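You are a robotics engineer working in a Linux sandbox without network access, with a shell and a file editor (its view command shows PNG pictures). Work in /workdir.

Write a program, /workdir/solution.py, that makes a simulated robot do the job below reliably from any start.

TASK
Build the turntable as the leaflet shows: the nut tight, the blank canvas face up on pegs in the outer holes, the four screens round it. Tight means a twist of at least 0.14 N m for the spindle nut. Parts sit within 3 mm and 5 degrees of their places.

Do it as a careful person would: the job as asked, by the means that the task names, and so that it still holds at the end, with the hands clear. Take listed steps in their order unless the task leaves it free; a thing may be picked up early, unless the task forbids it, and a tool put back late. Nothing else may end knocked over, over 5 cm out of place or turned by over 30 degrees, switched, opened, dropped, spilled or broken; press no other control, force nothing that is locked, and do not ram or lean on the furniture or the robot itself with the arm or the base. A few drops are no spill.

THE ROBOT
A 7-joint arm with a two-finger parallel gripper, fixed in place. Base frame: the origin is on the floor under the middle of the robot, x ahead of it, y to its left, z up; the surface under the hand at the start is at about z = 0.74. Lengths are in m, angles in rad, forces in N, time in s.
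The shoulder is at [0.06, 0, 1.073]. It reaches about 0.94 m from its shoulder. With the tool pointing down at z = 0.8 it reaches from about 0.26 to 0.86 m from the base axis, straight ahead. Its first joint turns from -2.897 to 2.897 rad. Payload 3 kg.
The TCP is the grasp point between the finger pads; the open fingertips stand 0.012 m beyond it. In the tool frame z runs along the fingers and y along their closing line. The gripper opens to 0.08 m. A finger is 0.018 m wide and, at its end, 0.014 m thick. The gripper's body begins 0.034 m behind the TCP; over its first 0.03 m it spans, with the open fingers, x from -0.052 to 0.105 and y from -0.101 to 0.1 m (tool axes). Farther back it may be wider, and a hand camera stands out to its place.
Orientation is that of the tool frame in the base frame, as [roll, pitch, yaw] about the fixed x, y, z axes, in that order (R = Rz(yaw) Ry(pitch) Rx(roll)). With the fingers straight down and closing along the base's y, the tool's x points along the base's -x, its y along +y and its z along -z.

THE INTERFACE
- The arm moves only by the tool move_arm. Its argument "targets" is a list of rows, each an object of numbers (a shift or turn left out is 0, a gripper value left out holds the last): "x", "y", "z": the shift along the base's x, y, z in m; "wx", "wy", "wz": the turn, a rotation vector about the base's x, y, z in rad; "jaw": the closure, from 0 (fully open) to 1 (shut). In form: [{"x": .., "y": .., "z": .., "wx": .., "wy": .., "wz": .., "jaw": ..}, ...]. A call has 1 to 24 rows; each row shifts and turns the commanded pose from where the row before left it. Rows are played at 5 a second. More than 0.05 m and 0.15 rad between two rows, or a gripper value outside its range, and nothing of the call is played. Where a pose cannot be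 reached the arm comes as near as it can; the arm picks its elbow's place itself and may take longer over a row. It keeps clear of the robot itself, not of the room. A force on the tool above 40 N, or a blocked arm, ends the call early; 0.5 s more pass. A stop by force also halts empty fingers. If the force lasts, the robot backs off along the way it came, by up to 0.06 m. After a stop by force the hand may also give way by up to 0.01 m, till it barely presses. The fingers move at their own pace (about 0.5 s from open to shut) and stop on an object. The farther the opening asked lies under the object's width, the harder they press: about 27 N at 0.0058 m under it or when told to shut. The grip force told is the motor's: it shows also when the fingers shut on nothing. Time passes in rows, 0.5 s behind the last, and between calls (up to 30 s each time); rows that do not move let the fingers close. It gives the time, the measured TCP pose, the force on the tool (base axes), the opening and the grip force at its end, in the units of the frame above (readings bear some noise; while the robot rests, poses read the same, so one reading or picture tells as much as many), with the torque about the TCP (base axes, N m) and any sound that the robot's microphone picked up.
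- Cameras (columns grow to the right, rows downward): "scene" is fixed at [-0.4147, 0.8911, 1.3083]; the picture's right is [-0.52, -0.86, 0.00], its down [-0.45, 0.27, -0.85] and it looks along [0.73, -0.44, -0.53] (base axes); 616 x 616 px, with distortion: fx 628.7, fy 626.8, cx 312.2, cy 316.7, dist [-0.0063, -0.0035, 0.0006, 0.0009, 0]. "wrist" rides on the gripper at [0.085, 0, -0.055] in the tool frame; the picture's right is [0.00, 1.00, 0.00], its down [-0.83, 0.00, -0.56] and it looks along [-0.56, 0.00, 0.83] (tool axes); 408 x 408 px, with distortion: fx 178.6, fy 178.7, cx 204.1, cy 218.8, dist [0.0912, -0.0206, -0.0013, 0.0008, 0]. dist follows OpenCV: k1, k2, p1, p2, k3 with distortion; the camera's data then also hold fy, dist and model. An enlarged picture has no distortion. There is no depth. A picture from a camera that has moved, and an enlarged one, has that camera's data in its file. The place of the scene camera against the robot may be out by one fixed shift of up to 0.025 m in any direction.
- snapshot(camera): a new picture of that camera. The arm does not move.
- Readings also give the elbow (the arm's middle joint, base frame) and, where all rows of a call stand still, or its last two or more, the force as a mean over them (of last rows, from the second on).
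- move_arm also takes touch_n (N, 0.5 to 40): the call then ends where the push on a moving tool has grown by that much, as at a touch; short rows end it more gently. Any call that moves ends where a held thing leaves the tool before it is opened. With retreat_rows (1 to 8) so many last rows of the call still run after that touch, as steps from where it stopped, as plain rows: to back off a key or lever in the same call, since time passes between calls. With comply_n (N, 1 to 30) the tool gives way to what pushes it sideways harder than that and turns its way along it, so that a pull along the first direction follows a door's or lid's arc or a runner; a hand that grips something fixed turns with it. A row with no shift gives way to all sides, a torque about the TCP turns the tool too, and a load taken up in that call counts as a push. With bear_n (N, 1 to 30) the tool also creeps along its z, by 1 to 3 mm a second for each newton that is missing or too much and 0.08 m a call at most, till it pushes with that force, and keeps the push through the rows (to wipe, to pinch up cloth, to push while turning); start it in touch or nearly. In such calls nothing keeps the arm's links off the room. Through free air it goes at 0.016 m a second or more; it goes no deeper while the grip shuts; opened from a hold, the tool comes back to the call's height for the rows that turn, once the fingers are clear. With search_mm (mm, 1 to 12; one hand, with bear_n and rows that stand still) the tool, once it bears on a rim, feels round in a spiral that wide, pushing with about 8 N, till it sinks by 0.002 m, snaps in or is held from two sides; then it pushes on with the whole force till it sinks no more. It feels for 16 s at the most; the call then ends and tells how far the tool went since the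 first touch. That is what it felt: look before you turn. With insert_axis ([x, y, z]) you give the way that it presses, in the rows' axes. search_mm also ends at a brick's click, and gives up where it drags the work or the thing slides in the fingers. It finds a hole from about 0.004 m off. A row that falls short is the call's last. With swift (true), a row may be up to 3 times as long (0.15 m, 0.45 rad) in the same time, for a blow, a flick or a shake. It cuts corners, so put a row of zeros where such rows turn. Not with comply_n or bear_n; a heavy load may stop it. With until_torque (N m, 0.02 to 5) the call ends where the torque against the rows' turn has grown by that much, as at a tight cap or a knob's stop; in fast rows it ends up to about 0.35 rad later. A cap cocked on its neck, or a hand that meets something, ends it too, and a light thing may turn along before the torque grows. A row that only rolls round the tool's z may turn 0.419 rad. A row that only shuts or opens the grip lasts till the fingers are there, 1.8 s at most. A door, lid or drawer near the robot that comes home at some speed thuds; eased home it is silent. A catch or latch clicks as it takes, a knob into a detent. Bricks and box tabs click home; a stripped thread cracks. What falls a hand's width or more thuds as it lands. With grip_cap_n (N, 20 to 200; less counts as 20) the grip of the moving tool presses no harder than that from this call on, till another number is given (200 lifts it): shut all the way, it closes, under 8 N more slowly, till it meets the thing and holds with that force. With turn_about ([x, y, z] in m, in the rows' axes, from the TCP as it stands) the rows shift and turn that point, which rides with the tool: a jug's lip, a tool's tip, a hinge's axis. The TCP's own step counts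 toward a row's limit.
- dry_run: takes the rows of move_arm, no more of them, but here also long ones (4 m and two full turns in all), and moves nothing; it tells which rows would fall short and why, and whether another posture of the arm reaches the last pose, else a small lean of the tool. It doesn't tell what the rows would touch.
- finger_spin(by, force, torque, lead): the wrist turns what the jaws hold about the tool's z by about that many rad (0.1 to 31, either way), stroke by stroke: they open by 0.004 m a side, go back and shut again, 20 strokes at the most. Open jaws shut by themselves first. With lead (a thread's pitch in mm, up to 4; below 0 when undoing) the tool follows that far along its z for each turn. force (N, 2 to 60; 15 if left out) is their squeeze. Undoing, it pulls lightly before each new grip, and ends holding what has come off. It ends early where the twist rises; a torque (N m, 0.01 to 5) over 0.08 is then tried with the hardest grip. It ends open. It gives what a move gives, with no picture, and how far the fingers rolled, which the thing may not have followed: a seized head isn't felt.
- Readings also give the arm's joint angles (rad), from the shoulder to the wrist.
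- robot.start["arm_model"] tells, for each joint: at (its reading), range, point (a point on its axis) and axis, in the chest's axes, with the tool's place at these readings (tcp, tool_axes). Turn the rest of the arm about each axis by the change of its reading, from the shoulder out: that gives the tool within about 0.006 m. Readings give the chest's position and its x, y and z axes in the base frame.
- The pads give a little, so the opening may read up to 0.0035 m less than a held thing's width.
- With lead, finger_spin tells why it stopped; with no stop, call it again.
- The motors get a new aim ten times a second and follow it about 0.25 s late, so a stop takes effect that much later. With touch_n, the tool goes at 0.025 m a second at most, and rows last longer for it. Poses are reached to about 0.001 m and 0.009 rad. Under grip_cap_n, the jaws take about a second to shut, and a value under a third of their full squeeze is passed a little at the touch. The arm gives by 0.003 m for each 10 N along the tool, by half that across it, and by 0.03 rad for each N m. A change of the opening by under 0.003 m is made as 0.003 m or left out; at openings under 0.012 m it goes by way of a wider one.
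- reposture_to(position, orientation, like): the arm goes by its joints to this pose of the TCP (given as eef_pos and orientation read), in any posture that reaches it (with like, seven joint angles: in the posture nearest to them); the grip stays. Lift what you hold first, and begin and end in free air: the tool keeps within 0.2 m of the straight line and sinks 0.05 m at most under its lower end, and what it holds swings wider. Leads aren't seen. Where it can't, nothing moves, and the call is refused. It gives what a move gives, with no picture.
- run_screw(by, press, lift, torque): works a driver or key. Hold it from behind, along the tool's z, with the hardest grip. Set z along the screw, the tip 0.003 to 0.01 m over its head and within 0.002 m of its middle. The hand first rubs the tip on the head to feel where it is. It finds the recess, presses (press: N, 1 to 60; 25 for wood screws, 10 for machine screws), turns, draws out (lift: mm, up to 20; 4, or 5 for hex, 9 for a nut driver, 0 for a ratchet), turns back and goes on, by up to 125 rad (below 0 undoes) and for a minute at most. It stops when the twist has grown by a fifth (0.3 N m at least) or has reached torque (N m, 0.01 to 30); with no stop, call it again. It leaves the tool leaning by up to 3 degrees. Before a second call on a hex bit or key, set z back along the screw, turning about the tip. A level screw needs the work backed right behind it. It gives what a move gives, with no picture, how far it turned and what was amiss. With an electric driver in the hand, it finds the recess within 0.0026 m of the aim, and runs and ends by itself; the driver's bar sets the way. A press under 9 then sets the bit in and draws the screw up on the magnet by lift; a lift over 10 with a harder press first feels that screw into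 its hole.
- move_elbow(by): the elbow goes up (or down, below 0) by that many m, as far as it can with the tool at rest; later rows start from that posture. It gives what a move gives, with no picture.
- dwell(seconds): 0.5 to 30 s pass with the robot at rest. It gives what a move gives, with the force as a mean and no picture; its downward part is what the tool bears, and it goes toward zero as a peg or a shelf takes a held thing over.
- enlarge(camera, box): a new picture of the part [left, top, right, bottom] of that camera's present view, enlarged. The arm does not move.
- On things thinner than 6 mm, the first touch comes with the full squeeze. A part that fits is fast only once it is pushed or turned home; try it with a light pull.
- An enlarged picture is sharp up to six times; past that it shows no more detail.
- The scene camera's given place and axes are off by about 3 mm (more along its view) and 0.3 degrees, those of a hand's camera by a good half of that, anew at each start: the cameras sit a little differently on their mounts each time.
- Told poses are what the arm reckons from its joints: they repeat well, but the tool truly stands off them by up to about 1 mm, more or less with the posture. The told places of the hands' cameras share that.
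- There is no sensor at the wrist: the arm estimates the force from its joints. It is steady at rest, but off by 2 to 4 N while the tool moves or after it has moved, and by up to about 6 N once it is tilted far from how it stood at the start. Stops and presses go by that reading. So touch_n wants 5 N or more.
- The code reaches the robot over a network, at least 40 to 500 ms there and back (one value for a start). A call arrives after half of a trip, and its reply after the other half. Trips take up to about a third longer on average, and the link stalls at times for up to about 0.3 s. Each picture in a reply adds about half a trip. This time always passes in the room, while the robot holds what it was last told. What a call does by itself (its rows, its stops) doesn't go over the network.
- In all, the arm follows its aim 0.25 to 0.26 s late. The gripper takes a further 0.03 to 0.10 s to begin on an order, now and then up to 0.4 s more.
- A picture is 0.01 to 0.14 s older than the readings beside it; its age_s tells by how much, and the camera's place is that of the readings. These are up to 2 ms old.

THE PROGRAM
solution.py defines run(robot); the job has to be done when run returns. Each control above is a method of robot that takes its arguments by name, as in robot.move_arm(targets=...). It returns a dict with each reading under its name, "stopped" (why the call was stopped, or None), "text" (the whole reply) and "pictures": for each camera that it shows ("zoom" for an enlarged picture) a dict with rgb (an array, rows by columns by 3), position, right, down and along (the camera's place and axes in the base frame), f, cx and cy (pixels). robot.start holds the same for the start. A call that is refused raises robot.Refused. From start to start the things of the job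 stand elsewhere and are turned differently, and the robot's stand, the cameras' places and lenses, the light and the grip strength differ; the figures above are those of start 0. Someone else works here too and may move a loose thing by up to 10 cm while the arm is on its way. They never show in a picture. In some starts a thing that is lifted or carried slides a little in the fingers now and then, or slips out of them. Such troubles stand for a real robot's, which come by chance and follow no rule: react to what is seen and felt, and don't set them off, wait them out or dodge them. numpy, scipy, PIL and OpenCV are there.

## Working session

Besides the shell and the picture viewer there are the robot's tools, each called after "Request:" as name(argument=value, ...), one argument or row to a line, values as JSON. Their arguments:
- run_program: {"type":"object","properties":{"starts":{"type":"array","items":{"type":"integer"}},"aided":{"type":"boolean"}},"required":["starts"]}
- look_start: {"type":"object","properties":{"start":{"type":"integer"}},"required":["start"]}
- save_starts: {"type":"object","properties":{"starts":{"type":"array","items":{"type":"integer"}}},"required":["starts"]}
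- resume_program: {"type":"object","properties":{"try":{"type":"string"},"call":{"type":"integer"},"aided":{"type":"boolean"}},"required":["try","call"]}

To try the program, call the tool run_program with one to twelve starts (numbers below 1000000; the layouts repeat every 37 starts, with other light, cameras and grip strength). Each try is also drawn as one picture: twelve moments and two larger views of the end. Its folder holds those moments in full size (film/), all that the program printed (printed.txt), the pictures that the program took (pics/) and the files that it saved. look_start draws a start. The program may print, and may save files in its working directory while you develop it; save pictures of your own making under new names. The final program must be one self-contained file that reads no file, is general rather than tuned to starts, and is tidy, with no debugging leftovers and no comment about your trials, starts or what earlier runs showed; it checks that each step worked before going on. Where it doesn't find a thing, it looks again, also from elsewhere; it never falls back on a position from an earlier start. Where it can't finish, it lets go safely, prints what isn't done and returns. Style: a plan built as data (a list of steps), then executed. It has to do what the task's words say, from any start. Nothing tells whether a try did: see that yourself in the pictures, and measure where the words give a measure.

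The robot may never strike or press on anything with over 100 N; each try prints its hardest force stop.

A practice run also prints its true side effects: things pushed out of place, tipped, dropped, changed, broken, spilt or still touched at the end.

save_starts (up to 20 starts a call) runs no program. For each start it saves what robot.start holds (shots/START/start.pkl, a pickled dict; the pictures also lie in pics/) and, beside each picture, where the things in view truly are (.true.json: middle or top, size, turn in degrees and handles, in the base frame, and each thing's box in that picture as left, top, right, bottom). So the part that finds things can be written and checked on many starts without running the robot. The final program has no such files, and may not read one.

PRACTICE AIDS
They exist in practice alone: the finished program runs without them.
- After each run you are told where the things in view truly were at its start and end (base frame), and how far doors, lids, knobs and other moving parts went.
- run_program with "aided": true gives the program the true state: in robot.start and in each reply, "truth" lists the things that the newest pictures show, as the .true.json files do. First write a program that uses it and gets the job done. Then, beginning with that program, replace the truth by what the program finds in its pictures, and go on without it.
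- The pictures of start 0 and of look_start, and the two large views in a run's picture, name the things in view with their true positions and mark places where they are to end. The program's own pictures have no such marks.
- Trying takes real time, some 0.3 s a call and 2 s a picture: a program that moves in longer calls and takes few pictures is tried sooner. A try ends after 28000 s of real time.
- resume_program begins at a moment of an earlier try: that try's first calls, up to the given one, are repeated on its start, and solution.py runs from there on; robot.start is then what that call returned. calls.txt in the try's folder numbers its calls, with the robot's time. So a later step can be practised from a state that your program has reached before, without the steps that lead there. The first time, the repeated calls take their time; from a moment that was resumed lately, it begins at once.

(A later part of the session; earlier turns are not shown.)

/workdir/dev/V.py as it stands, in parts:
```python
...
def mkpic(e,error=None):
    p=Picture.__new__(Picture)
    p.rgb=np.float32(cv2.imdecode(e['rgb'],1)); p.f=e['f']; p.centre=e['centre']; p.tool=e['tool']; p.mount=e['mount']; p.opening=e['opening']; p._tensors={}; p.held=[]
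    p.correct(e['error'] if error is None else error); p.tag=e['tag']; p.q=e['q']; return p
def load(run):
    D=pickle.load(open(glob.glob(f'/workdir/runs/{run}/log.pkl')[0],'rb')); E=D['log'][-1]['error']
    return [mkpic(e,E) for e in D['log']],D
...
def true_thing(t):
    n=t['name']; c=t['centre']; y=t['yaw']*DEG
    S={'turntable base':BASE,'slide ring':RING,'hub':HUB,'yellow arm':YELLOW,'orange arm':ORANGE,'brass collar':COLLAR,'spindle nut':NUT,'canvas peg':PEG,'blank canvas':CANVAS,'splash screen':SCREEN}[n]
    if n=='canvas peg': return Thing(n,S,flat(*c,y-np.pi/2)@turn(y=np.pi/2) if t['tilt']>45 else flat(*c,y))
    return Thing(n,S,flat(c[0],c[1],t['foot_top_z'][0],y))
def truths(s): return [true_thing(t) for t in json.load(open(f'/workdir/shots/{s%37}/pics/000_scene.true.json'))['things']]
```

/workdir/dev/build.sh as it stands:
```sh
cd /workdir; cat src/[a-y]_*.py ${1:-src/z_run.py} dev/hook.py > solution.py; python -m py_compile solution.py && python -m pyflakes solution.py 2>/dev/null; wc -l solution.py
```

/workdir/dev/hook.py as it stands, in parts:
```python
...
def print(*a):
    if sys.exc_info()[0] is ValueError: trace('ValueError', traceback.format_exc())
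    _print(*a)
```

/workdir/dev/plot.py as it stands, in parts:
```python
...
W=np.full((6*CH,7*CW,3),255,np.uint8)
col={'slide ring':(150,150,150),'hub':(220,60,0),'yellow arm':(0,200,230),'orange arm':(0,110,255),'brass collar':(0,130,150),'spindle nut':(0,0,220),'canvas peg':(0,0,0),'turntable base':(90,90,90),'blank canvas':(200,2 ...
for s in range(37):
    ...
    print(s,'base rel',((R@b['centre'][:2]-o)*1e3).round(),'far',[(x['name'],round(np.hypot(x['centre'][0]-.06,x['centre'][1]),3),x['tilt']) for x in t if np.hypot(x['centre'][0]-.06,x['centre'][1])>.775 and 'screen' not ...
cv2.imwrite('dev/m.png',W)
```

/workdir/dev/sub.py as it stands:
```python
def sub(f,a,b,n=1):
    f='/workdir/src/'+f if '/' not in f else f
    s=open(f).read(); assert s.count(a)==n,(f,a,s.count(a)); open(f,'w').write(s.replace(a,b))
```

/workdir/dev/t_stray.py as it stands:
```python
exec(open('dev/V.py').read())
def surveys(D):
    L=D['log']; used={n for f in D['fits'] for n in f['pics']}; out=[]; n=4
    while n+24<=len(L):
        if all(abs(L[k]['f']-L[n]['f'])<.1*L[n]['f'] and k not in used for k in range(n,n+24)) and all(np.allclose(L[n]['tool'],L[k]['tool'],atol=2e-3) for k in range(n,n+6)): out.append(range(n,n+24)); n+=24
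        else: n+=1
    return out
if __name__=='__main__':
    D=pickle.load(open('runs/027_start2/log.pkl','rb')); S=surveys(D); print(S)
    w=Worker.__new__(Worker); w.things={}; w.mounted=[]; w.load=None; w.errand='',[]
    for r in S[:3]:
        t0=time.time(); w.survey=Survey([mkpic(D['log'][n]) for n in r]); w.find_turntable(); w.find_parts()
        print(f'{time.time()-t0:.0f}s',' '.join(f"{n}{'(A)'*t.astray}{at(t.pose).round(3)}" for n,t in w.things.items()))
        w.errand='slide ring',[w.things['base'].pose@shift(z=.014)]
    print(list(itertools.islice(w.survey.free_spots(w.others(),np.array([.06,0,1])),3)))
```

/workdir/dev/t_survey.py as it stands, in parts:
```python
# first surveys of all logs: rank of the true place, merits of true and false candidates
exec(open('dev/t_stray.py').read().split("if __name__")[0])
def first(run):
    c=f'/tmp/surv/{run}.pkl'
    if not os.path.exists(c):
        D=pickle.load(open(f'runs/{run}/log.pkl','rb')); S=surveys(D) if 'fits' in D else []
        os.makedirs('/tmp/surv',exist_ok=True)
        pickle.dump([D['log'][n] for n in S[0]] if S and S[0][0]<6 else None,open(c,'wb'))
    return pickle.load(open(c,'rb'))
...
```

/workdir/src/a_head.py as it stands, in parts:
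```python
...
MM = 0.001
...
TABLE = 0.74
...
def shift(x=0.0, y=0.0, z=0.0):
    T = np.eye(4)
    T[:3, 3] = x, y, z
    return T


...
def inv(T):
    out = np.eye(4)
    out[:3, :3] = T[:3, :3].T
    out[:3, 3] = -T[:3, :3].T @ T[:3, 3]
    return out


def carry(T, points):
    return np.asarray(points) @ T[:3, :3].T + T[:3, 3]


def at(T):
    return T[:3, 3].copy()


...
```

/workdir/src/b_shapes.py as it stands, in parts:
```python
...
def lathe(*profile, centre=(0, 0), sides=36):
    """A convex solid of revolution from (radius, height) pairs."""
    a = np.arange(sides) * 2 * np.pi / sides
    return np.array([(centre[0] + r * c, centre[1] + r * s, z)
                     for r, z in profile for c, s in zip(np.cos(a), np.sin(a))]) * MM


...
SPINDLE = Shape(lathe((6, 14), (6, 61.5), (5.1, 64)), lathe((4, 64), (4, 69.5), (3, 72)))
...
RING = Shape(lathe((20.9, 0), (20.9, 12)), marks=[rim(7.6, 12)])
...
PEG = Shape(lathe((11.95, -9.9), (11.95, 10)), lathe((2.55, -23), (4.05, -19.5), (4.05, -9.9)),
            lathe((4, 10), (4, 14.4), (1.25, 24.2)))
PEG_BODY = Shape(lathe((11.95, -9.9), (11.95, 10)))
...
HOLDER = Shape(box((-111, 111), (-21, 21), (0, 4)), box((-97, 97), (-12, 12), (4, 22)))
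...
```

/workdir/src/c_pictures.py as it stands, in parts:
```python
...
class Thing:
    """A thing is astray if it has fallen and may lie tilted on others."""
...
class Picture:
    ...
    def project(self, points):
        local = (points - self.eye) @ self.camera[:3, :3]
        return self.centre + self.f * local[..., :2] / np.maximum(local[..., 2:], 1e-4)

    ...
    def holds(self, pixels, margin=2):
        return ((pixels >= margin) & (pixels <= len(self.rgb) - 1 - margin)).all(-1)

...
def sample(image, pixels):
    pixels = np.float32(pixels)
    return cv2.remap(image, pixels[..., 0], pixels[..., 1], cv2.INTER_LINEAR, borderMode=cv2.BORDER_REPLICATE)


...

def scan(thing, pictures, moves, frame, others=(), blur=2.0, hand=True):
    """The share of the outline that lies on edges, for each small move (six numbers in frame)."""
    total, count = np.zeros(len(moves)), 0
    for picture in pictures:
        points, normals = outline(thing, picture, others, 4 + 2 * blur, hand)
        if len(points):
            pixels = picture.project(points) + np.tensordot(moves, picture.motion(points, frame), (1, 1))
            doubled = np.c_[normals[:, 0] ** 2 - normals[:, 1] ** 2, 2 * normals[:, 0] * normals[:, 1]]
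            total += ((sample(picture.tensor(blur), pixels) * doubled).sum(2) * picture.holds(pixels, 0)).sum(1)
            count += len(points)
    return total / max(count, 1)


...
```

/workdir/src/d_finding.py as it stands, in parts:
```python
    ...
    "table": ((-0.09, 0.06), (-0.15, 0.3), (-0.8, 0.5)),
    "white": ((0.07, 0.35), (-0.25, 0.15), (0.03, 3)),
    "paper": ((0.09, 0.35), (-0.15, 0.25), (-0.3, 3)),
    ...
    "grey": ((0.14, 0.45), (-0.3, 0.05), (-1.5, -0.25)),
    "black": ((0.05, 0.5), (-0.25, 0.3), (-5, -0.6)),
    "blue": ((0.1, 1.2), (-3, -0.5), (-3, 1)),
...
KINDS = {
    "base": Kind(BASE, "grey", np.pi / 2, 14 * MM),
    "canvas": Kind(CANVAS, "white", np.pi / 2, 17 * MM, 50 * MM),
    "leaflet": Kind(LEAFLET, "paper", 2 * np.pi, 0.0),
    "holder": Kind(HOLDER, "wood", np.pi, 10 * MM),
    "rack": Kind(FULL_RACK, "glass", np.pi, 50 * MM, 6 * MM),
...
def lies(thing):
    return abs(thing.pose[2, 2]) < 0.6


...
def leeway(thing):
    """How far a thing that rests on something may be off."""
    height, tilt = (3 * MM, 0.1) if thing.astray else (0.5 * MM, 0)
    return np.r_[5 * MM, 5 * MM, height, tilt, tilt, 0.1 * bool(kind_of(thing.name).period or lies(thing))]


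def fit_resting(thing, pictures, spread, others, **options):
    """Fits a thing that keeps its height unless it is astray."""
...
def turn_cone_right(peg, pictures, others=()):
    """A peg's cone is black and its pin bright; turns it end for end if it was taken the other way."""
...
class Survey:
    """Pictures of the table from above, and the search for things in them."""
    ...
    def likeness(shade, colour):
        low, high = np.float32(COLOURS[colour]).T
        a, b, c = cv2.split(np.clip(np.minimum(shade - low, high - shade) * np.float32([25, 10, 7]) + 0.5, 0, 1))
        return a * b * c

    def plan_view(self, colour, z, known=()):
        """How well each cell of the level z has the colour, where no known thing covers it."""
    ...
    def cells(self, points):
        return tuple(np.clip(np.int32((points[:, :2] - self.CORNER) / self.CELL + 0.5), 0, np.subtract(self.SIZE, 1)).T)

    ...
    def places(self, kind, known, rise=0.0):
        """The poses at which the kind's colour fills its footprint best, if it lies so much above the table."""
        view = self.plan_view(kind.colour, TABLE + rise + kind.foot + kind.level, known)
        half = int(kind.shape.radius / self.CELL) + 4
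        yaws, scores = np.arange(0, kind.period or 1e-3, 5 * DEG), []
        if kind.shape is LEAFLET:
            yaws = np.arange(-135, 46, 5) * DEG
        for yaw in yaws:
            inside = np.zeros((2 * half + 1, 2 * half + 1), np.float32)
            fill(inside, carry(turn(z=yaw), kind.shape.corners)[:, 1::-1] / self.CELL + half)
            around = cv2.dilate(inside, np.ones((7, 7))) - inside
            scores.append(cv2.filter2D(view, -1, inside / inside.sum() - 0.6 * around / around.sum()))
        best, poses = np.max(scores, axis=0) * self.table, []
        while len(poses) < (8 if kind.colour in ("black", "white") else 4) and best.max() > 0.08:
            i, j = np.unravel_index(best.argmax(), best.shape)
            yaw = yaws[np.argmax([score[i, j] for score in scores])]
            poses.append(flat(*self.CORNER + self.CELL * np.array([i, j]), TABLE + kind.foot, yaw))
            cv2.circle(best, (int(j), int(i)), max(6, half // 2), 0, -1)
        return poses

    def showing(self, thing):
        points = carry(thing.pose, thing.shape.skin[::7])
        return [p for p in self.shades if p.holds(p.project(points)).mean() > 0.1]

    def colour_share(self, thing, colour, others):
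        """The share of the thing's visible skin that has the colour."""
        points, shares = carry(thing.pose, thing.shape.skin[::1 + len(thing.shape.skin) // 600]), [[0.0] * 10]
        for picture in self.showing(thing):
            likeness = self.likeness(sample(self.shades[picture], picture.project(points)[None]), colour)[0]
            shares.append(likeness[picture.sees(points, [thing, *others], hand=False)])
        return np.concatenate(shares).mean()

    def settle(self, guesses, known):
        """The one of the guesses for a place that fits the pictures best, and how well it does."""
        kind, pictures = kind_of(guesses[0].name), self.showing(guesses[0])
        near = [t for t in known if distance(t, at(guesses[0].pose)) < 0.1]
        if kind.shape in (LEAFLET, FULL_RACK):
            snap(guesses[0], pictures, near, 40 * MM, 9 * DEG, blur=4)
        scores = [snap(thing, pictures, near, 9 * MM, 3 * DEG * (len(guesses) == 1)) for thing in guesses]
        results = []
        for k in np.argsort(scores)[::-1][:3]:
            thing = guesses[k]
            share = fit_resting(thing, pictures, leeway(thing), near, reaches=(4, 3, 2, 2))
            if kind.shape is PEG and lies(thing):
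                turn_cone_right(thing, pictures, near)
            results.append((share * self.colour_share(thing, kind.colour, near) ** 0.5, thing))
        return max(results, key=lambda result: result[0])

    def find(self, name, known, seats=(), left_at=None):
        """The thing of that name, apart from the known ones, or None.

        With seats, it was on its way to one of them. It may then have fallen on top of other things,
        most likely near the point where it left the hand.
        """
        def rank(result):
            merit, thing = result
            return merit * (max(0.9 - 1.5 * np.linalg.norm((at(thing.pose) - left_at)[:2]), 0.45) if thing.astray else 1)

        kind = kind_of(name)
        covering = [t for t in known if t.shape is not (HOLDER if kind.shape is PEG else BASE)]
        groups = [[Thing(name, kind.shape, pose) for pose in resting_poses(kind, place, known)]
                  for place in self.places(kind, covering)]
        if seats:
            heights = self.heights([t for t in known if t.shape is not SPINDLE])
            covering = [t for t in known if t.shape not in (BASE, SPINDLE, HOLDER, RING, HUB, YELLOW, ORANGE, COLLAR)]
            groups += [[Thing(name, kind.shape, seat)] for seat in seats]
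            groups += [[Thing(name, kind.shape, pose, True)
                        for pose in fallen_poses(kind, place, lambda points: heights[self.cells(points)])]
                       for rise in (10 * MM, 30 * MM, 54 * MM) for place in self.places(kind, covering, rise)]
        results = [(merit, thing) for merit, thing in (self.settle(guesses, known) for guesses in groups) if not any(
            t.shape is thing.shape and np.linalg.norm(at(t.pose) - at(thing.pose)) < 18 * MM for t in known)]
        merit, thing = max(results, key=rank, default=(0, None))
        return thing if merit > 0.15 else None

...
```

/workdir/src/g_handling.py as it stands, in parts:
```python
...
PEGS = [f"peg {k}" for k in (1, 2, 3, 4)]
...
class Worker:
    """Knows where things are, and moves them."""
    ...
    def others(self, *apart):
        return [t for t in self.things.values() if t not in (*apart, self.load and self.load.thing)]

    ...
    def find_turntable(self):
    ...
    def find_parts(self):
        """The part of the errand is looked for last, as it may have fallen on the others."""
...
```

```bash
cd /workdir && cat > /tmp/t_feat3.py <<'E'
import pickle,numpy as np
F=pickle.load(open('/tmp/feat0.pkl','rb'))+pickle.load(open('/tmp/feat1.pkl','rb'))
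for run in sorted({c['run'] for c in F},key=lambda r:int(r.split('start')[1])%37):
    b=[c for c in F if c['run']==run and c['name']=='base' and c['err']<.006][0]['pose']
    print(int(run.split('start')[1])%37,run[:3],' | '.join(f"{(np.linalg.inv(c['pose'])@b)[0,3]*1e3:4.0f} {(np.linalg.inv(c['pose'])@b)[1,3]*1e3:4.0f} s{c['s1']:.2f} o{c['own']:.2f} b{c['bare']:.2f}" for c in F if c['run']==run and c['name']=='leaflet' and c['s1']>.3))
E
python /tmp/t_feat3.py
```

```text
0 032  104 -209 s0.74 o0.61 b0.05 |   13 -209 s0.51 o0.40 b0.34 | -408 -111 s0.36 o0.53 b0.01 |  311 -211 s0.75 o0.49 b0.07
0 027  103 -208 s0.75 o0.60 b0.07 |  308 -208 s0.61 o0.50 b0.17 |   12 -208 s0.50 o0.39 b0.36
1 032  -29 -260 s0.63 o0.64 b0.03 |  441  -90 s0.33 o0.67 b0.00 | -143 -260 s0.49 o0.46 b0.24 |  459   26 s0.36 o0.64 b0.00
2 033   -9 -239 s0.81 o0.61 b0.06 |  434  206 s0.49 o0.55 b0.08 | -438  -13 s0.46 o0.59 b0.05 | -118 -239 s0.59 o0.54 b0.09
2 027   -9 -241 s0.83 o0.60 b0.04 |  437  203 s0.51 o0.55 b0.04 | -118 -241 s0.59 o0.52 b0.08
3 033   23 -220 s0.71 o0.60 b0.04 | -420  190 s0.37 o0.51 b0.09
4 033  155 -189 s0.73 o0.60 b0.04 | -390 -157 s0.42 o0.41 b0.00 |   60 -189 s0.54 o0.37 b0.35
5 027  -45 -240 s0.70 o0.72 b0.04 |  438  177 s0.32 o0.68 b0.02 | -438    7 s0.39 o0.70 b0.04 | -441  225 s0.39 o0.59 b0.00
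5 033  -46 -240 s0.70 o0.70 b0.04 |  436  174 s0.30 o0.66 b0.02 | -437    7 s0.36 o0.67 b0.04 | -444  223 s0.34 o0.56 b0.01
6 033    7 -289 s0.73 o0.63 b0.04 |  490  183 s0.40 o0.60 b0.00 | -484  -55 s0.30 o0.53 b0.14
6 032    5 -291 s0.74 o0.73 b0.01 |  481  236 s0.35 o0.63 b0.01 | -489  -48 s0.31 o0.57 b0.10 | -125 -289 s0.37 o0.55 b0.19
7 033  123 -229 s0.77 o0.64 b0.07 |   34 -230 s0.54 o0.44 b0.31 |  333 -229 s0.70 o0.49 b0.13
8 026  -31 -279 s0.76 o0.71 b0.01 |  475  189 s0.40 o0.69 b0.00 | -482  197 s0.39 o0.57 b0.05
8 033  -30 -279 s0.71 o0.72 b0.01 |  476  189 s0.38 o0.67 b0.01 | -480    3 s0.32 o0.67 b0.02 | -480  209 s0.39 o0.57 b0.00
9 033  -44 -225 s0.73 o0.69 b0.01 | -147 -225 s0.53 o0.56 b0.11 |  155 -225 s0.49 o0.46 b0.32
10 033  -46 -202 s0.71 o0.64 b0.07 |  402  169 s0.36 o0.67 b0.02 | -405  109 s0.38 o0.68 b0.05
10 027  -48 -202 s0.62 o0.64 b0.11 |  404  169 s0.40 o0.67 b0.02 | -141 -205 s0.53 o0.57 b0.26
11 033   32 -259 s0.72 o0.50 b0.08 |  141 -259 s0.66 o0.48 b0.09 | -459  142 s0.44 o0.45 b0.05
11 028   32 -259 s0.77 o0.64 b0.04 |  139 -260 s0.75 o0.63 b0.04 | -460  141 s0.46 o0.55 b0.03
11 027   32 -259 s0.76 o0.64 b0.04 |  139 -260 s0.76 o0.63 b0.04 | -456   27 s0.31 o0.57 b0.06
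12 033  194 -174 s0.63 o0.64 b0.10 |   85 -171 s0.62 o0.64 b0.12
13 033  259 -188 s0.60 o0.59 b0.12 |  150 -187 s0.61 o0.60 b0.07
14 032  -26 -174 s0.58 o0.68 b0.08 | -125 -174 s0.41 o0.52 b0.27 |  374   71 s0.32 o0.66 b0.01
17 026  421  124 s0.32 o0.64 b0.00 |  -54 -221 s0.67 o0.70 b0.04 | -422  266 s0.31 o0.56 b0.00
18 028   10 -293 s0.74 o0.61 b0.04 |  -78 -293 s0.51 o0.39 b0.31 |  218 -294 s0.74 o0.50 b0.05
19 029   32 -275 s0.71 o0.69 b0.03 |  -69 -275 s0.50 o0.51 b0.24 |  475  208 s0.31 o0.66 b0.00
24 029  180 -517 s0.52 o0.58 b0.00 |  100 -211 s0.71 o0.66 b0.02
25 029   29 -245 s0.85 o0.64 b0.02 |  -84 -244 s0.41 o0.43 b0.25 |  445  -14 s0.40 o0.62 b0.00
26 032    8 -212 s0.72 o0.73 b0.02 |  412  -24 s0.33 o0.70 b0.05 |  413  218 s0.40 o0.69 b0.00 | -412  204 s0.41 o0.62 b0.04
27 032  -14 -248 s0.72 o0.67 b0.02 |    7 -394 s0.56 o0.64 b0.04 |  442  205 s0.35 o0.59 b0.03 | -115 -248 s0.53 o0.49 b0.22
28 032  -26 -296 s0.80 o0.56 b0.05 |  490  -39 s0.33 o0.55 b0.01 | -496  231 s0.46 o0.50 b0.09 |   97 -296 s0.64 o0.44 b0.22
29 032   90 -246 s0.68 o0.68 b0.08 |   -9 -247 s0.44 o0.45 b0.35
30 028   60 -217 s0.81 o0.60 b0.07 |  164 -217 s0.76 o0.60 b0.05 |  390  -16 s0.32 o0.59 b0.08 | -418   94 s0.42 o0.53 b0.08
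31 028 -395 -157 s0.38 o0.54 b0.19 |  130 -197 s0.75 o0.69 b0.03 | -397   62 s0.37 o0.62 b0.00
33 032  -75 -256 s0.72 o0.67 b0.03 |  457  135 s0.45 o0.65 b0.01 | -454   44 s0.31 o0.62 b0.03 | -456  258 s0.38 o0.61 b0.00
34 032   48 -222 s0.73 o0.56 b0.08 |  255 -222 s0.50 o0.44 b0.34 |  -42 -222 s0.48 o0.40 b0.34
35 032 -150 -318 s0.33 o0.52 b0.09 | -124 -186 s0.68 o0.66 b0.06 | -407  280 s0.30 o0.57 b0.03
36 032  133 -264 s0.73 o0.56 b0.10 |   48 -265 s0.48 o0.37 b0.35 |  342 -268 s0.73 o0.48 b0.07
```

```bash
cd /workdir && PYTHONPATH=dev python - <<'E'
from sub import sub
sub('c_pictures.py','''def scan(thing, pictures, moves, frame, others=(), blur=2.0, hand=True):
    """The share of the outline that lies on edges, for each small move (six numbers in frame)."""
    total, count = np.zeros(len(moves)), 0
''','''def scan(thing, pictures, moves, frame, others=(), blur=2.0, hand=True, doubt=0):
    """The share of the outline that lies on edges, for each small move (six numbers in frame).

    As many points as doubt tells count as missed, so that a short outline counts for little.
    """
    total, count = np.zeros(len(moves)), doubt
''')
sub('d_finding.py','''            share = fit_resting(thing, pictures, leeway(thing), near, reaches=(4, 3, 2, 2))
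            if kind.shape is PEG and lies(thing):
                turn_cone_right(thing, pictures, near)
            results.append((share * self.colour_share(thing, kind.colour, near) ** 0.5, thing))
''','''            fit_resting(thing, pictures, leeway(thing), near, reaches=(4, 3, 2, 2))
            if kind.shape is PEG and lies(thing):
                turn_cone_right(thing, pictures, near)
            share = scan(thing, pictures, np.zeros((1, 6)), thing.pose, near, 1.0, doubt=1.6 * kind.shape.radius / MM)[0]
            results.append((share * self.colour_share(thing, kind.colour, near) ** 0.3, thing))
''')
sub('d_finding.py','''p.holds(p.project(points)).mean() > 0.1]''','''p.holds(p.project(points)).mean() > 0.02]''')
E
export OMP_NUM_THREADS=1; (python dev/t_survey.py 0 2 '02[6-9]*' '03[23]*' > /tmp/s0.txt 2>&1 & python dev/t_survey.py 1 2  '02[6-9]*' '03[23]*' > /tmp/s1.txt 2>&1; wait); sort /tmp/s0.txt /tmp/s1.txt
```

```text
026_start17   14s peg true 0.49 false 0.08 ranks 20000002210 low 0.27 leafle false 0.28 yellow leaf [ -54. -221.] 11 [0.08, 0.11, 0.27, 0.09]
026_start8    14s peg true 0.46 false 0.15 ranks 00000000200 low 0.28 leafle false 0.31 yellow leaf [ -31. -279.] 5 [0.28, 0.12, 0.11, 0.1]
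027_start0    15s peg true 0.34 false 0.09 ranks 00000002110 low 0.26 leafle false 0.29 orange leaf [ 103. -208.] -8 [0.26, 0.03, 0.12, 0.15]
027_start10   14s peg true 0.47 false 0.22 ranks 00000003104 low 0.22 leafle false 0.22 orange leaf [ -48. -202.] -2 [0.22, 0.07, 0.11, 0.16]
027_start11   13s peg true 0.49 false 0.06 ranks 00000002010 low 0.27 leafle false 0.26 orange leaf [  32. -259.] -10 [0.27, 0.18, 0.06, 0.07]
027_start2    13s peg true 0.47 false 0.10 ranks 00000001010 low 0.25 leafle false 0.26 orange leaf [  -8. -241.] 10 [0.25, 0.02, 0.12, 0.18]
027_start5    15s peg true 0.40 false 0.15 ranks 00004002110 low 0.27 leafle false 0.29 orange leaf [ -45. -240.] 2 [0.27, 0.12, 0.13, 0.11]
028_start11   12s peg true 0.49 false 0.08 ranks 00006000110 low 0.27 leafle false 0.26 orange leaf [  32. -259.] -10 [0.27, 0.18, 0.06, 0.15]
028_start18   14s peg true 0.30 false 0.08 ranks 00000003010 low 0.25 leafle false 0.25 yellow leaf [  10. -292.] -4 [0.25, 0.09, 0.16, 0.14]
028_start30   13s peg true 0.39 false 0.06 ranks 00006000100 low 0.27 leafle false 0.26 orange leaf [  60. -217.] -4 [0.27, 0.17, 0.11, 0.13]
028_start31   12s peg true 0.37 false 0.28 ranks 10000001210 low 0.24 orange false 0.22 canvas leaf [ 130. -197.] -2 [0.09, 0.26, 0.09, 0.04]
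029_start56   16s peg true 0.48 false 0.17 ranks 00000000200 low 0.28 leafle false 0.32 orange leaf [  32. -275.] -3 [0.28, 0.12, 0.19, 0.1]
029_start61   13s peg true 0.35 false 0.13 ranks 10000000110 low 0.29 leafle false 0.26 yellow leaf [ 100. -211.] 3 [0.09, 0.29, 0.11, 0.05]
029_start62   13s peg true 0.29 false 0.11 ranks 00000004010 low 0.23 leafle false 0.25 orange leaf [  29. -245.] 13 [0.23, 0.14, 0.14, 0.05]
032_start43   13s peg true 0.45 false 0.13 ranks 00001000100 low 0.26 leafle false 0.25 yellow leaf [   5. -291.] 10 [0.26, 0.1, 0.12, 0.11]
032_start51   14s peg true 0.40 false 0.06 ranks 00000000000 low 0.22 leafle false 0.34 orange leaf [ -26. -174.] 4 [0.22, 0.15, 0.05, 0.11]
032_start63   13s peg true 0.45 false 0.15 ranks 00000000200 low 0.27 leafle false 0.23 orange leaf [  21. -212.] 4 [0.27, 0.11, 0.12, 0.12]
032_start64   13s peg true 0.35 false 0.14 ranks 0001001110 low 0.28 leafle false 0.24 yellow leaf [ -14. -248.] -1 [0.28, 0.11, 0.13, 0.17] peg 4:missing
032_start65   13s peg true 0.41 false 0.10 ranks 00000000200 low 0.24 leafle false 0.24 orange leaf [ -26. -296.] -2 [0.24, 0.09, 0.12, 0.18] rack:33
032_start66   14s peg true 0.32 false 0.10 ranks 00000003100 low 0.26 leafle false 0.26 yellow leaf [  92. -247.] -11 [0.26, 0.09, 0.14, 0.1]
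032_start70   14s peg true 0.49 false 0.12 ranks 00000005001 low 0.26 leafle false 0.35 orange leaf [ -75. -256.] 2 [0.26, 0.13, 0.1, 0.12]
032_start71   13s peg true 0.45 false 0.09 ranks 00004002120 low 0.25 leafle false 0.29 orange leaf [  58. -222.] -3 [0.25, 0.06, 0.13, 0.15]
032_start72   12s peg true 0.52 false 0.11 ranks 20004000201 low 0.27 leafle false 0.29 yellow leaf [-123. -186.] 14 [0.1, 0.09, 0.27, 0.11]
032_start73   13s peg true 0.52 false 0.11 ranks 00000001200 low 0.25 leafle false 0.24 orange leaf [ 133. -264.] -7 [0.25, 0.14, 0.13, 0.04]
032_start74   14s peg true 0.38 false 0.07 ranks 00003002110 low 0.26 leafle false 0.29 orange leaf [ 112. -209.] -8 [0.26, 0.15, 0.09, 0.15]
032_start75   12s peg true 0.32 false 0.10 ranks 00000001210 low 0.24 leafle false 0.24 orange leaf [ -30. -260.] 8 [0.24, 0.11, 0.16, 0.1]
033_start76   12s peg true 0.47 false 0.17 ranks 00010000010 low 0.25 leafle false 0.28 canvas leaf [  -9. -239.] 10 [0.25, 0.12, 0.12, 0.18]
033_start77   13s peg true 0.32 false 0.07 ranks 00000005210 low 0.26 leafle false 0.26 yellow leaf [  23. -220.] -11 [0.26, 0.05, 0.08, 0.12]
033_start78   14s peg true 0.49 false 0.10 ranks 00000000210 low 0.25 leafle false 0.29 orange leaf [ 155. -189.] -11 [0.25, 0.1, 0.03, 0.15]
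033_start79   15s peg true 0.42 false 0.11 ranks 00002003210 low 0.27 leafle false 0.32 orange leaf [ -46. -240.] 2 [0.27, 0.12, 0.12, 0.11]
033_start80   13s peg true 0.48 false 0.13 ranks 00000000100 low 0.25 leafle false 0.30 orange leaf [   7. -289.] 10 [0.25, 0.1, 0.09, 0.08]
033_start81   13s peg true 0.44 false 0.07 ranks 00000001100 low 0.28 leafle false 0.27 orange leaf [ 123. -229.] -9 [0.28, 0.03, 0.16, 0.14]
033_start82   13s peg true 0.48 false 0.10 ranks 00004002010 low 0.26 leafle false 0.26 yellow leaf [ -30. -279.] 5 [0.26, 0.12, 0.11, 0.11]
033_start83   13s peg true 0.54 false 0.14 ranks 00000000120 low 0.29 leafle false 0.25 canvas leaf [ -44. -225.] 8 [0.29, 0.09, 0.19, 0.11] rack:31
033_start84   13s peg true 0.41 false 0.16 ranks 00003005100 low 0.25 leafle false 0.25 yellow leaf [ -46. -202.] -2 [0.25, 0.1, 0.08, 0.13]
033_start85   12s peg true 0.49 false 0.08 ranks 00000002070 low 0.24 leafle false 0.24 yellow leaf [  32. -259.] -9 [0.24, 0.14, 0.09, 0.14]
033_start86   12s peg true 0.42 false 0.08 ranks 20000001210 low 0.22 leafle false 0.26 yellow leaf [  85. -171.] -1 [0.18, 0.09, 0.22, 0.11]
033_start87   13s peg true 0.48 false 0.18 ranks 20000003200 low 0.24 leafle false 0.31 orange leaf [ 150. -187.] -0 [0.08, 0.2, 0.24, 0.06]
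```

```bash
cd /workdir && PYTHONPATH=dev python - <<'E'
from sub import sub
sub('d_finding.py','''(8 if kind.colour in ("black", "white") else 4)''','8')
E
cat > /tmp/t_pegcol.py <<'E'
exec(open('dev/t_survey.py').read().split("if __name__==")[0])
rows=[]
for f in sorted(glob.glob('/tmp/surv/0[23]*.pkl')):
    run=os.path.basename(f)[:-4]; E=first(run)
    if not E: continue
    T=truths(int(run.split('start')[1])); s=Survey([mkpic(e) for e in E])
    for t in T:
        if t.shape in (PEG,RING):
            pts=carry(t.pose,PEG_BODY.skin*.75) if t.shape is PEG else carry(t.pose,lathe((14,12)))
            v=np.concatenate([sample(s.shades[p],p.project(pts)[None])[0][p.holds(p.project(pts))] for p in s.showing(t)])
            rows.append((t.name,s.likeness(v[None],'black' if t.shape is PEG else 'white').mean(),run,at(t.pose).round(2),np.median(v,0).round(2)))
for n in ('canvas peg','slide ring'):
    for r in sorted([r for r in rows if r[0]==n],key=lambda r:r[1])[:9]: print(*r)
    print(np.percentile([r[4] for r in rows if r[0]==n],(0,5,50,95,100),axis=0))
E
OMP_NUM_THREADS=1 python /tmp/t_pegcol.py
```

```text
canvas peg 0.55444056 028_start31 [ 0.86 -0.39  0.76] [ 0.06  0.1  -1.54]
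canvas peg 0.63607126 033_start84 [0.22 0.36 0.76] [ 0.22 -0.05 -0.65]
canvas peg 0.69249994 033_start85 [0.32 0.26 0.76] [ 0.2  -0.03 -0.76]
canvas peg 0.6941632 032_start64 [0.43 0.18 0.76] [ 0.21 -0.   -0.75]
canvas peg 0.7424013 032_start71 [0.47 0.2  0.76] [ 0.21 -0.04 -0.76]
canvas peg 0.7530891 032_start70 [0.61 0.36 0.76] [ 0.22  0.08 -1.46]
canvas peg 0.75516677 032_start73 [0.53 0.31 0.76] [ 0.2  -0.03 -1.1 ]
canvas peg 0.76068914 027_start2 [0.6  0.26 0.76] [ 0.19  0.02 -1.16]
canvas peg 0.76556736 033_start78 [ 0.78 -0.17  0.76] [ 0.15 -0.   -1.36]
[[ 0.06   -0.05   -1.6   ]
 [ 0.1455 -0.03   -1.46  ]
 [ 0.2     0.01   -1.235 ]
 [ 0.22    0.0845 -0.7755]
 [ 0.25    0.17   -0.65  ]]
slide ring 0.5170801 027_start10 [0.32 0.25 0.74] [ 0.18 -0.13  0.04]
slide ring 0.7256041 033_start77 [0.47 0.3  0.74] [ 0.18 -0.01  0.24]
slide ring 0.83414567 033_start85 [0.37 0.21 0.74] [ 0.26 -0.16  0.09]
slide ring 0.9272264 028_start31 [ 0.57 -0.23  0.74] [ 0.21 -0.13  0.1 ]
slide ring 0.9541747 032_start63 [0.44 0.23 0.74] [ 0.19 -0.08  0.12]
slide ring 0.9602518 032_start64 [0.46 0.17 0.74] [ 0.18 -0.14  0.15]
slide ring 0.99485403 032_start75 [0.4  0.31 0.74] [ 0.17 -0.01  0.17]
slide ring 1.0 026_start17 [0.62 0.11 0.74] [0.17 0.02 0.29]
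slide ring 1.0 026_start8 [0.46 0.27 0.74] [ 0.16 -0.07  0.24]
[[ 0.13   -0.16    0.04  ]
 [ 0.13   -0.1315  0.0985]
 [ 0.17   -0.06    0.26  ]
 [ 0.2215  0.0115  0.38  ]
 [ 0.26    0.03    0.4   ]]
```

```bash
cd /workdir && PYTHONPATH=dev python - <<'E'
from sub import sub
sub('d_finding.py','''"black": ((0.05, 0.5), (-0.25, 0.3), (-5, -0.6)),''','''"black": ((0.05, 0.5), (-0.25, 0.25), (-5, -0.45)),''')
sub('d_finding.py','''"white": ((0.07, 0.35), (-0.25, 0.15), (0.03, 3)),''','''"white": ((0.07, 0.35), (-0.25, 0.15), (-0.03, 3)),''')
E
cat > /tmp/t_plan.py <<'E'
exec(open('dev/t_survey.py').read().split("if __name__==")[0])
ims=[]
for run in sys.argv[1:]:
    w=Worker.__new__(Worker); w.things={}; w.mounted=[]; w.load=None; w.errand='',[]; w.left_at=np.zeros(3)
    w.survey=s=Survey([mkpic(e) for e in first(run)]); w.find_turntable(); w.find_parts()
    K=[t for t in w.others() if t.shape not in (PEG,HOLDER)]
    v=s.plan_view('black',TABLE+.02,K); tb=s.plan_view('table',TABLE)
    im=np.uint8(np.dstack([v,tb*.5,s.table*.5])*255).copy()
    for k,p in enumerate(s.places(KINDS['peg'],K)):
        i,j=s.cells(at(p)[None]); cv2.putText(im,str(k),(int(j[0])+6,int(i[0])),0,.5,(255,255,255))
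    ims.append(im); print([n for n in PEGS if n in w.things])
cv2.imwrite('dev/m.png',np.hstack(ims)[...,::-1])
E
OMP_NUM_THREADS=1 python /tmp/t_plan.py 032_start64 028_start31 033_start85
```

```text
['peg 1', 'peg 2', 'peg 3', 'peg 4']
['peg 1', 'peg 2', 'peg 3', 'peg 4']
['peg 1', 'peg 2', 'peg 3', 'peg 4']
```

View /workdir/dev/m.png

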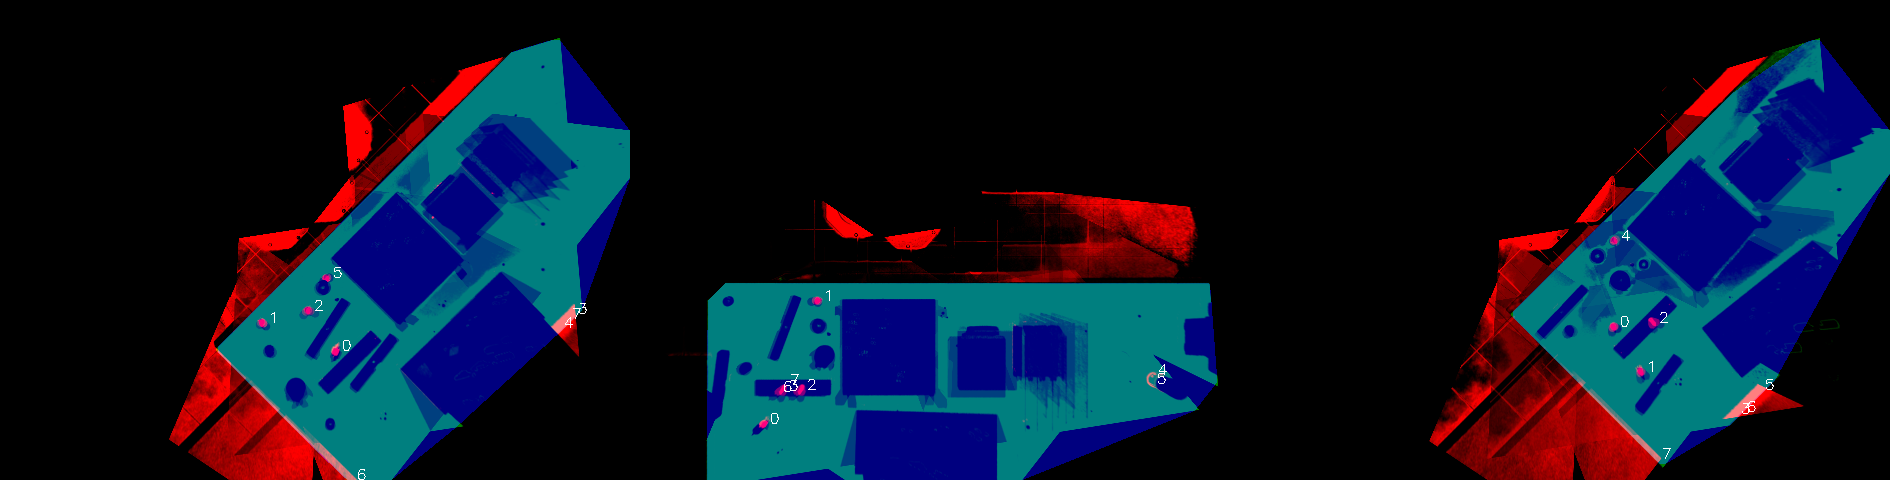

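```bash
cd /workdir && grep -l "left the" runs/03[23]*/trace.txt runs/02[789]*/trace.txt | tr '\n' ' '; echo; for d in runs/03[23]*; do echo "$d: $(grep -v -i 'side eff\|^$\|hardest' $d/printed.txt | cut -c1-70 | head -4| tr '\n' ';')"; done; cat dev/resume.py
```

```text
runs/032_start51/trace.txt runs/032_start64/trace.txt runs/033_start85/trace.txt runs/027_start12/trace.txt runs/027_start2/trace.txt runs/028_start15/trace.txt runs/028_start2/trace.txt runs/028_start5/trace.txt runs/028_start8/trace.txt runs/029_start51/trace.txt runs/029_start58/trace.txt runs/029_start59/trace.txt 
runs/032_start43: 
runs/032_start51: peg 1 in an outer hole: the hand was stopped in row 3: the held thing ;
runs/032_start63: 
runs/032_start64: collar on the cross: the hand was stopped in row 3: the held thing lef;
runs/032_start65: 
runs/032_start66: 
runs/032_start70: 
runs/032_start71: slide ring on the spindle: the slide ring is not where it was;
runs/032_start72: collar on the cross: the collar is not where it was;
runs/032_start73: 
runs/032_start74: 
runs/032_start75: 
runs/033_start76: peg 2 in an outer hole: the peg 2 is not where it was;
runs/033_start77: 
runs/033_start78: 
runs/033_start79: 
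runs/033_start80: 
runs/033_start81: 
runs/033_start82: 
runs/033_start83: slide ring on the spindle: the slide ring is not where it was;find the screens: the rack is not where it was;
runs/033_start84: 
runs/033_start85: hub on the ring: the hub has left the fingers;peg 4 in an outer hole: the peg 4 is not where it was;peg 4 in an outer hole: the peg 4 is not where it was;peg 4 in an outer hole: the peg 4 is not where it was;
runs/033_start86: 
runs/033_start87: hub on the ring: the hub is not where it was;

def restore(robot, run, cls):
    import pickle
    D = pickle.load(open(f'/workdir/runs/{run}/log.pkl', 'rb')); b = cls(robot)
    b.arm.error = D['log'][-1]['error']; b.mounted = D['mounted']
    SH = lambda n: {'spindle': SPINDLE, 'stand': STAND, 'screen': SCREEN, 'rack': RACK}.get(n.rstrip(' 1234')) or kind_of(n).shape
    b.things = {n: Thing(n, SH(n), T) for n, T in D['things']}
    return b
```

```bash
cd /workdir && cat > /tmp/t_later.py <<'E'
exec(open('dev/t_stray.py').read().split("if __name__")[0])
NM={'turntable base':'base','brass collar':'collar','spindle nut':'nut','canvas peg':'peg','blank canvas':'canvas','splash screen':'screen'}
orig=Survey.settle; R=[]
def settle(self,guesses,known):
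    r=orig(self,guesses,known); R.append(r); return r
Survey.settle=settle
for run in sys.argv[1:]:
    D=pickle.load(open(f'runs/{run}/log.pkl','rb')); S=surveys(D)
    if len(S)<2: continue
    r=S[1]; s=Survey([mkpic(D['log'][n]) for n in r]); TT={}
    for n in r:
        for t in D['log'][n].get('truth') or []: TT[(t['name'],tuple(np.round(t['centre'],2)))]=t
    T=[]
    for t in TT.values():
        x=true_thing(t); x.name=NM.get(x.name,x.name); x.tilt=t['tilt']; T.append(x)
    base=[x for x in T if x.name=='base'][0]; fixed=[Thing('spindle',SPINDLE,base.pose)]
    for n in ('leaflet','holder'): fixed.append(s.find(n,[base]+fixed))
    for x in T:
        if x.name in('base','screen','canvas'): continue
        high=at(x.pose)[2]>(.775 if x.shape is PEG else .745) or x.tilt>3
        if not high: continue
        R.clear(); t0=time.time(); others=[y for y in T if y is not x]
        t=s.find(x.name,others+fixed,[x.pose if x.tilt<3 else base.pose@shift(z=.054)],at(x.pose))
        e=lambda t:np.linalg.norm(at(t.pose)-at(x.pose))
        print(run,x.name,at(x.pose).round(3),'tilt',x.tilt,'found',t and round(e(t)*1e3,1),t and t.astray,'true',round(max([m for m,t in R if e(t)<.006] or [0]),2),'false',round(max([m for m,t in R if e(t)>.02 and all(np.linalg.norm(at(t.pose)-at(y.pose))>.018 for y in others if y.shape is t.shape)] or [0]),2),f'{time.time()-t0:.0f}s',flush=True)
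E
export OMP_NUM_THREADS=1; (python /tmp/t_later.py 032_start51 032_start64 033_start85 027_start2 > /tmp/s0.txt 2>&1 & python /tmp/t_later.py 032_start72 033_start76 029_start56 029_start61 029_start62 027_start5 028_start18 > /tmp/s1.txt 2>&1; wait); cat /tmp/s0.txt /tmp/s1.txt
```

```text
032_start51 slide ring [0.288 0.518 0.754] tilt 0 found None None true 0 false 0.22 2s
032_start51 hub [0.288 0.519 0.766] tilt 0 found 2.6 False true 0.21 false 0.06 11s
032_start51 yellow arm [0.288 0.519 0.78 ] tilt 0 found 3.0 False true 0.57 false 0.19 6s
032_start51 orange arm [0.288 0.519 0.78 ] tilt 0 found 3.0 False true 0.54 false 0.21 6s
032_start51 collar [0.287 0.518 0.794] tilt 0 found 3.6 False true 0.3 false 0.31 6s
032_start51 peg [0.551 0.451 0.752] tilt 90 found 2.7 True true 0.38 false 0.16 6s
032_start51 nut [0.288 0.518 0.804] tilt 0 found 2.8 False true 0.46 false 0.13 2s
032_start64 slide ring [0.374 0.389 0.754] tilt 0 found 317.7 False true 0 false 0.23 2s
032_start64 hub [0.374 0.39  0.766] tilt 0 found 2.0 False true 0.42 false 0.05 11s
032_start64 yellow arm [0.374 0.389 0.78 ] tilt 0 found 2.2 False true 0.55 false 0.23 6s
032_start64 orange arm [0.374 0.39  0.78 ] tilt 0 found 2.3 False true 0.48 false 0.07 4s
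032_start64 peg [0.408 0.156 0.752] tilt 90 found 1.6 False true 0.45 false 0.15 5s
032_start64 peg [0.654 0.205 0.752] tilt 90 found 0.9 False true 0.35 false 0.15 5s
033_start85 slide ring [0.274 0.495 0.754] tilt 0 found 1.4 False true 0.48 false 0.2 3s
032_start72 slide ring [0.285 0.426 0.754] tilt 0 found None None true 0 false 0.22 3s
032_start72 hub [0.285 0.427 0.766] tilt 0 found 2.2 False true 0.35 false 0.06 7s
032_start72 yellow arm [0.285 0.427 0.78 ] tilt 0 found 2.5 False true 0.59 false 0.2 6s
032_start72 orange arm [0.286 0.427 0.78 ] tilt 0 found 2.4 False true 0.58 false 0.29 6s
033_start76 slide ring [0.458 0.461 0.754] tilt 0 found 328.9 False true 0.0 false 0.27 2s
033_start76 hub [0.458 0.461 0.766] tilt 0 found 0.8 False true 0.36 false 0.07 18s
033_start76 yellow arm [0.457 0.461 0.78 ] tilt 0 found 1.6 False true 0.54 false 0.11 6s
033_start76 orange arm [0.457 0.462 0.78 ] tilt 0 found 1.1 False true 0.61 false 0.28 6s
033_start76 collar [0.458 0.461 0.794] tilt 0 found 1.0 False true 0.49 false 0.26 7s
033_start76 peg [0.398 0.408 0.804] tilt 0 found 0.7 False true 0.58 false 0.18 8s
033_start76 peg [0.786 0.183 0.752] tilt 90 found 1.1 False true 0.35 false 0.18 8s
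033_start76 nut [0.457 0.461 0.804] tilt 0 found 1.5 False true 0.53 false 0.13 2s
027_start5 slide ring [0.356 0.426 0.754] tilt 0 found None None true 0.0 false 0.29 3s
027_start5 hub [0.355 0.426 0.766] tilt 0 found 1.0 False true 0.47 false 0.1 18s
027_start5 yellow arm [0.355 0.426 0.78 ] tilt 0 found 1.3 False true 0.54 false 0.13 6s
027_start5 peg [0.669 0.366 0.752] tilt 90 found 2.1 False true 0.38 false 0.15 7s
028_start18 slide ring [0.254 0.478 0.754] tilt 0 found 378.7 False true 0 false 0.23 2s
028_start18 hub [0.253 0.478 0.766] tilt 0 found 1.7 False true 0.29 false 0.05 10s
028_start18 yellow arm [0.253 0.478 0.78 ] tilt 0 found 1.5 False true 0.59 false 0.17 6s
028_start18 orange arm [0.253 0.478 0.78 ] tilt 0 found 1.7 False true 0.51 false 0.21 5s
028_start18 collar [0.254 0.478 0.794] tilt 0 found 1.8 False true 0.36 false 0.24 8s
028_start18 peg [0.685 0.412 0.752] tilt 90 found 3.2 False true 0.31 false 0.16 5s
028_start18 peg [0.612 0.395 0.752] tilt 90 found 2.0 False true 0.33 false 0.16 5s
028_start18 nut [0.254 0.478 0.804] tilt 0 found 1.5 False true 0.5 false 0.14 2s
```

```bash
cd /workdir && PYTHONPATH=dev python - <<'E'
from sub import sub
sub('d_finding.py','return thing if merit > 0.15 else None','return thing if merit > 0.17 else None')
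E
grep -n -B6 -A8 "c450" runs/033_start83/trace.txt | cut -c1-230; sed -n 445,452p runs/033_start83/calls.txt | cut -c1-300; grep -h take_canvas runs/03[23]*/trace.txt | cut -c1-60 | tr '\n' ';'
```

```text
205- 835.7 c440 follow p156 by 1.0 off base 1.0 err 0.4
206- 843.4 c444 sight canvas p157 sh 0.81 d [-0.2 -0.3 -0.6] [0. 0. 0.] at [0.4975 0.395  0.7894] | true-est [ 0.5 -0.   0.1] tilt 0
207- 843.4 c444 sight canvas p157 sh 0.81 d [-0.2 -0.3 -0.6] [0. 0. 0.] at [0.4975 0.395  0.7894] | true-est [ 0.5 -0.   0.1] tilt 0
208- 845.8 c446 sight canvas p158 sh 0.77 d [ 0.1 -0.2 -0.5] [ 0.  0. -0.] at [0.4976 0.3948 0.7895] | true-est [ 0.4  0.2 -0. ] tilt 0
209- 845.8 c446 sight canvas p158 sh 0.77 d [ 0.1 -0.2 -0.5] [ 0.  0. -0.] at [0.4976 0.3948 0.7895] | true-est [ 0.4  0.2 -0. ] tilt 0
210- 845.8 c446 sight canvas p158 sh 0.79 d [-0.1  0.1 -0.6] [0. 0. 0.] at [0.4975 0.3949 0.7894] | true-est [0.5 0.1 0.1] tilt 0
211: 857.6 c450     move_arm {'stopped': 'stopped in row 1: the force on the tool passed its limit at '} tcp [0.4434 0.3461 0.8411] F [-3.8, 1.3, -3.8] w 0.0122
212- 859.9 c451 take_canvas w 0.0122 F 32.6
213- 864.3 c454 see_load canvas p159 sh 0.84 d [-1.9  0.2 -5.3] [-0.   1.2 -0.1] at [0.5421 0.1477 0.893 ] | true-est [ 0.8 -1.5  0.1] tilt 21
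214- 864.3 c455 follow p160 by 0.5 off base 1.5 err -0.1
215- 864.3 c455 aim yellow arm p160 sh 0.61 d [-0.4  0.2 -0. ] [-0.  -0.   0.1] at [0.5377 0.1471 0.78  ] | true-est [ 0.3 -1.1  0. ] tilt 0
216- 864.3 c455 aim yellow arm p160 sh 0.61 d [-0.4  0.2 -0. ] [-0.  -0.   0.1] at [0.5377 0.1471 0.78  ] | true-est [ 0.3 -1.1  0. ] tilt 0
217- 867.9 c457 see_load canvas p161 sh 0.78 d [-0. -0. -0.] [ 0.  0. -0.] at [0.5403 0.1435 0.8614] | true-est [ 0.6 -0.4  0.7] tilt 21
218- 867.9 c458 aim yellow arm p162 sh 0.59 d [-0. -0.  0.] [-0. -0.  0.] at [0.5377 0.1471 0.78  ] | true-est [ 0.3 -1.1 -0. ] tilt 0
219- 878.0 c464 lower left -0.7
445 845.8 s move_arm
446 846.2 s enlarge
447 849.4 s move_arm
448 851.6 s move_arm
449 856.5 s move_arm
450 857.6 s move_arm
451 859.9 s move_arm
452 862.9 s reposture_to
 698.8 c382 take_canvas w 0.0122 F 27.2; 787.9 c493 take_canvas w 0.0125 F 31.8; 715.3 c405 take_canvas w 0.0116 F 41.1; 706.0 c445 take_canvas w 0.0128 F 24.3; 709.7 c398 take_canvas w 0.0123 F 26.7; 780.8 c399 take_canvas w 0.0118 F 42.5; 619.2 c403 take_canvas w 0.0123 F 34.2; 832.0 c457 take_canvas w 0.0121 F 37.0; 750.5 c483 take_canvas w 0.0122 F 29.9; 738.7 c403 take_canvas w 0.0122 F 27.0; 784.1 c424 take_canvas w 0.0122 F 27.6; 750.1 c409 take_canvas w 0.0124 F 32.5; 789.7 c480 take_canvas w 0.0122 F 26.9; 696.8 c433 take_canvas w 0.0121 F 32.8; 649.4 c405 take_canvas w 0.0124 F 26.1; 667.7 c399 take_canvas w 0.0118 F 43.8; 620.6 c408 take_canvas w 0.0125 F 26.4; 653.6 c392 take_canvas w 0.0117 F 43.1; 740.6 c399 take_canvas w 0.0127 F 20.3; 859.9 c451 take_canvas w 0.0122 F 32.6; 728.0 c401 take_canvas w 0.0118 F 36.5; 724.6 c405 take_canvas w 0.0118 F 38.8; 681.9 c451 take_canvas w 0.0119 F 41.4;
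```

```bash
cd /workdir && sh dev/build.sh && python -c "import ast;ast.parse(open('solution.py').read())" && grep -h -i "hardest" runs/03[23]*/printed.txt | sort | uniq -c
```

```text
2030 solution.py
```

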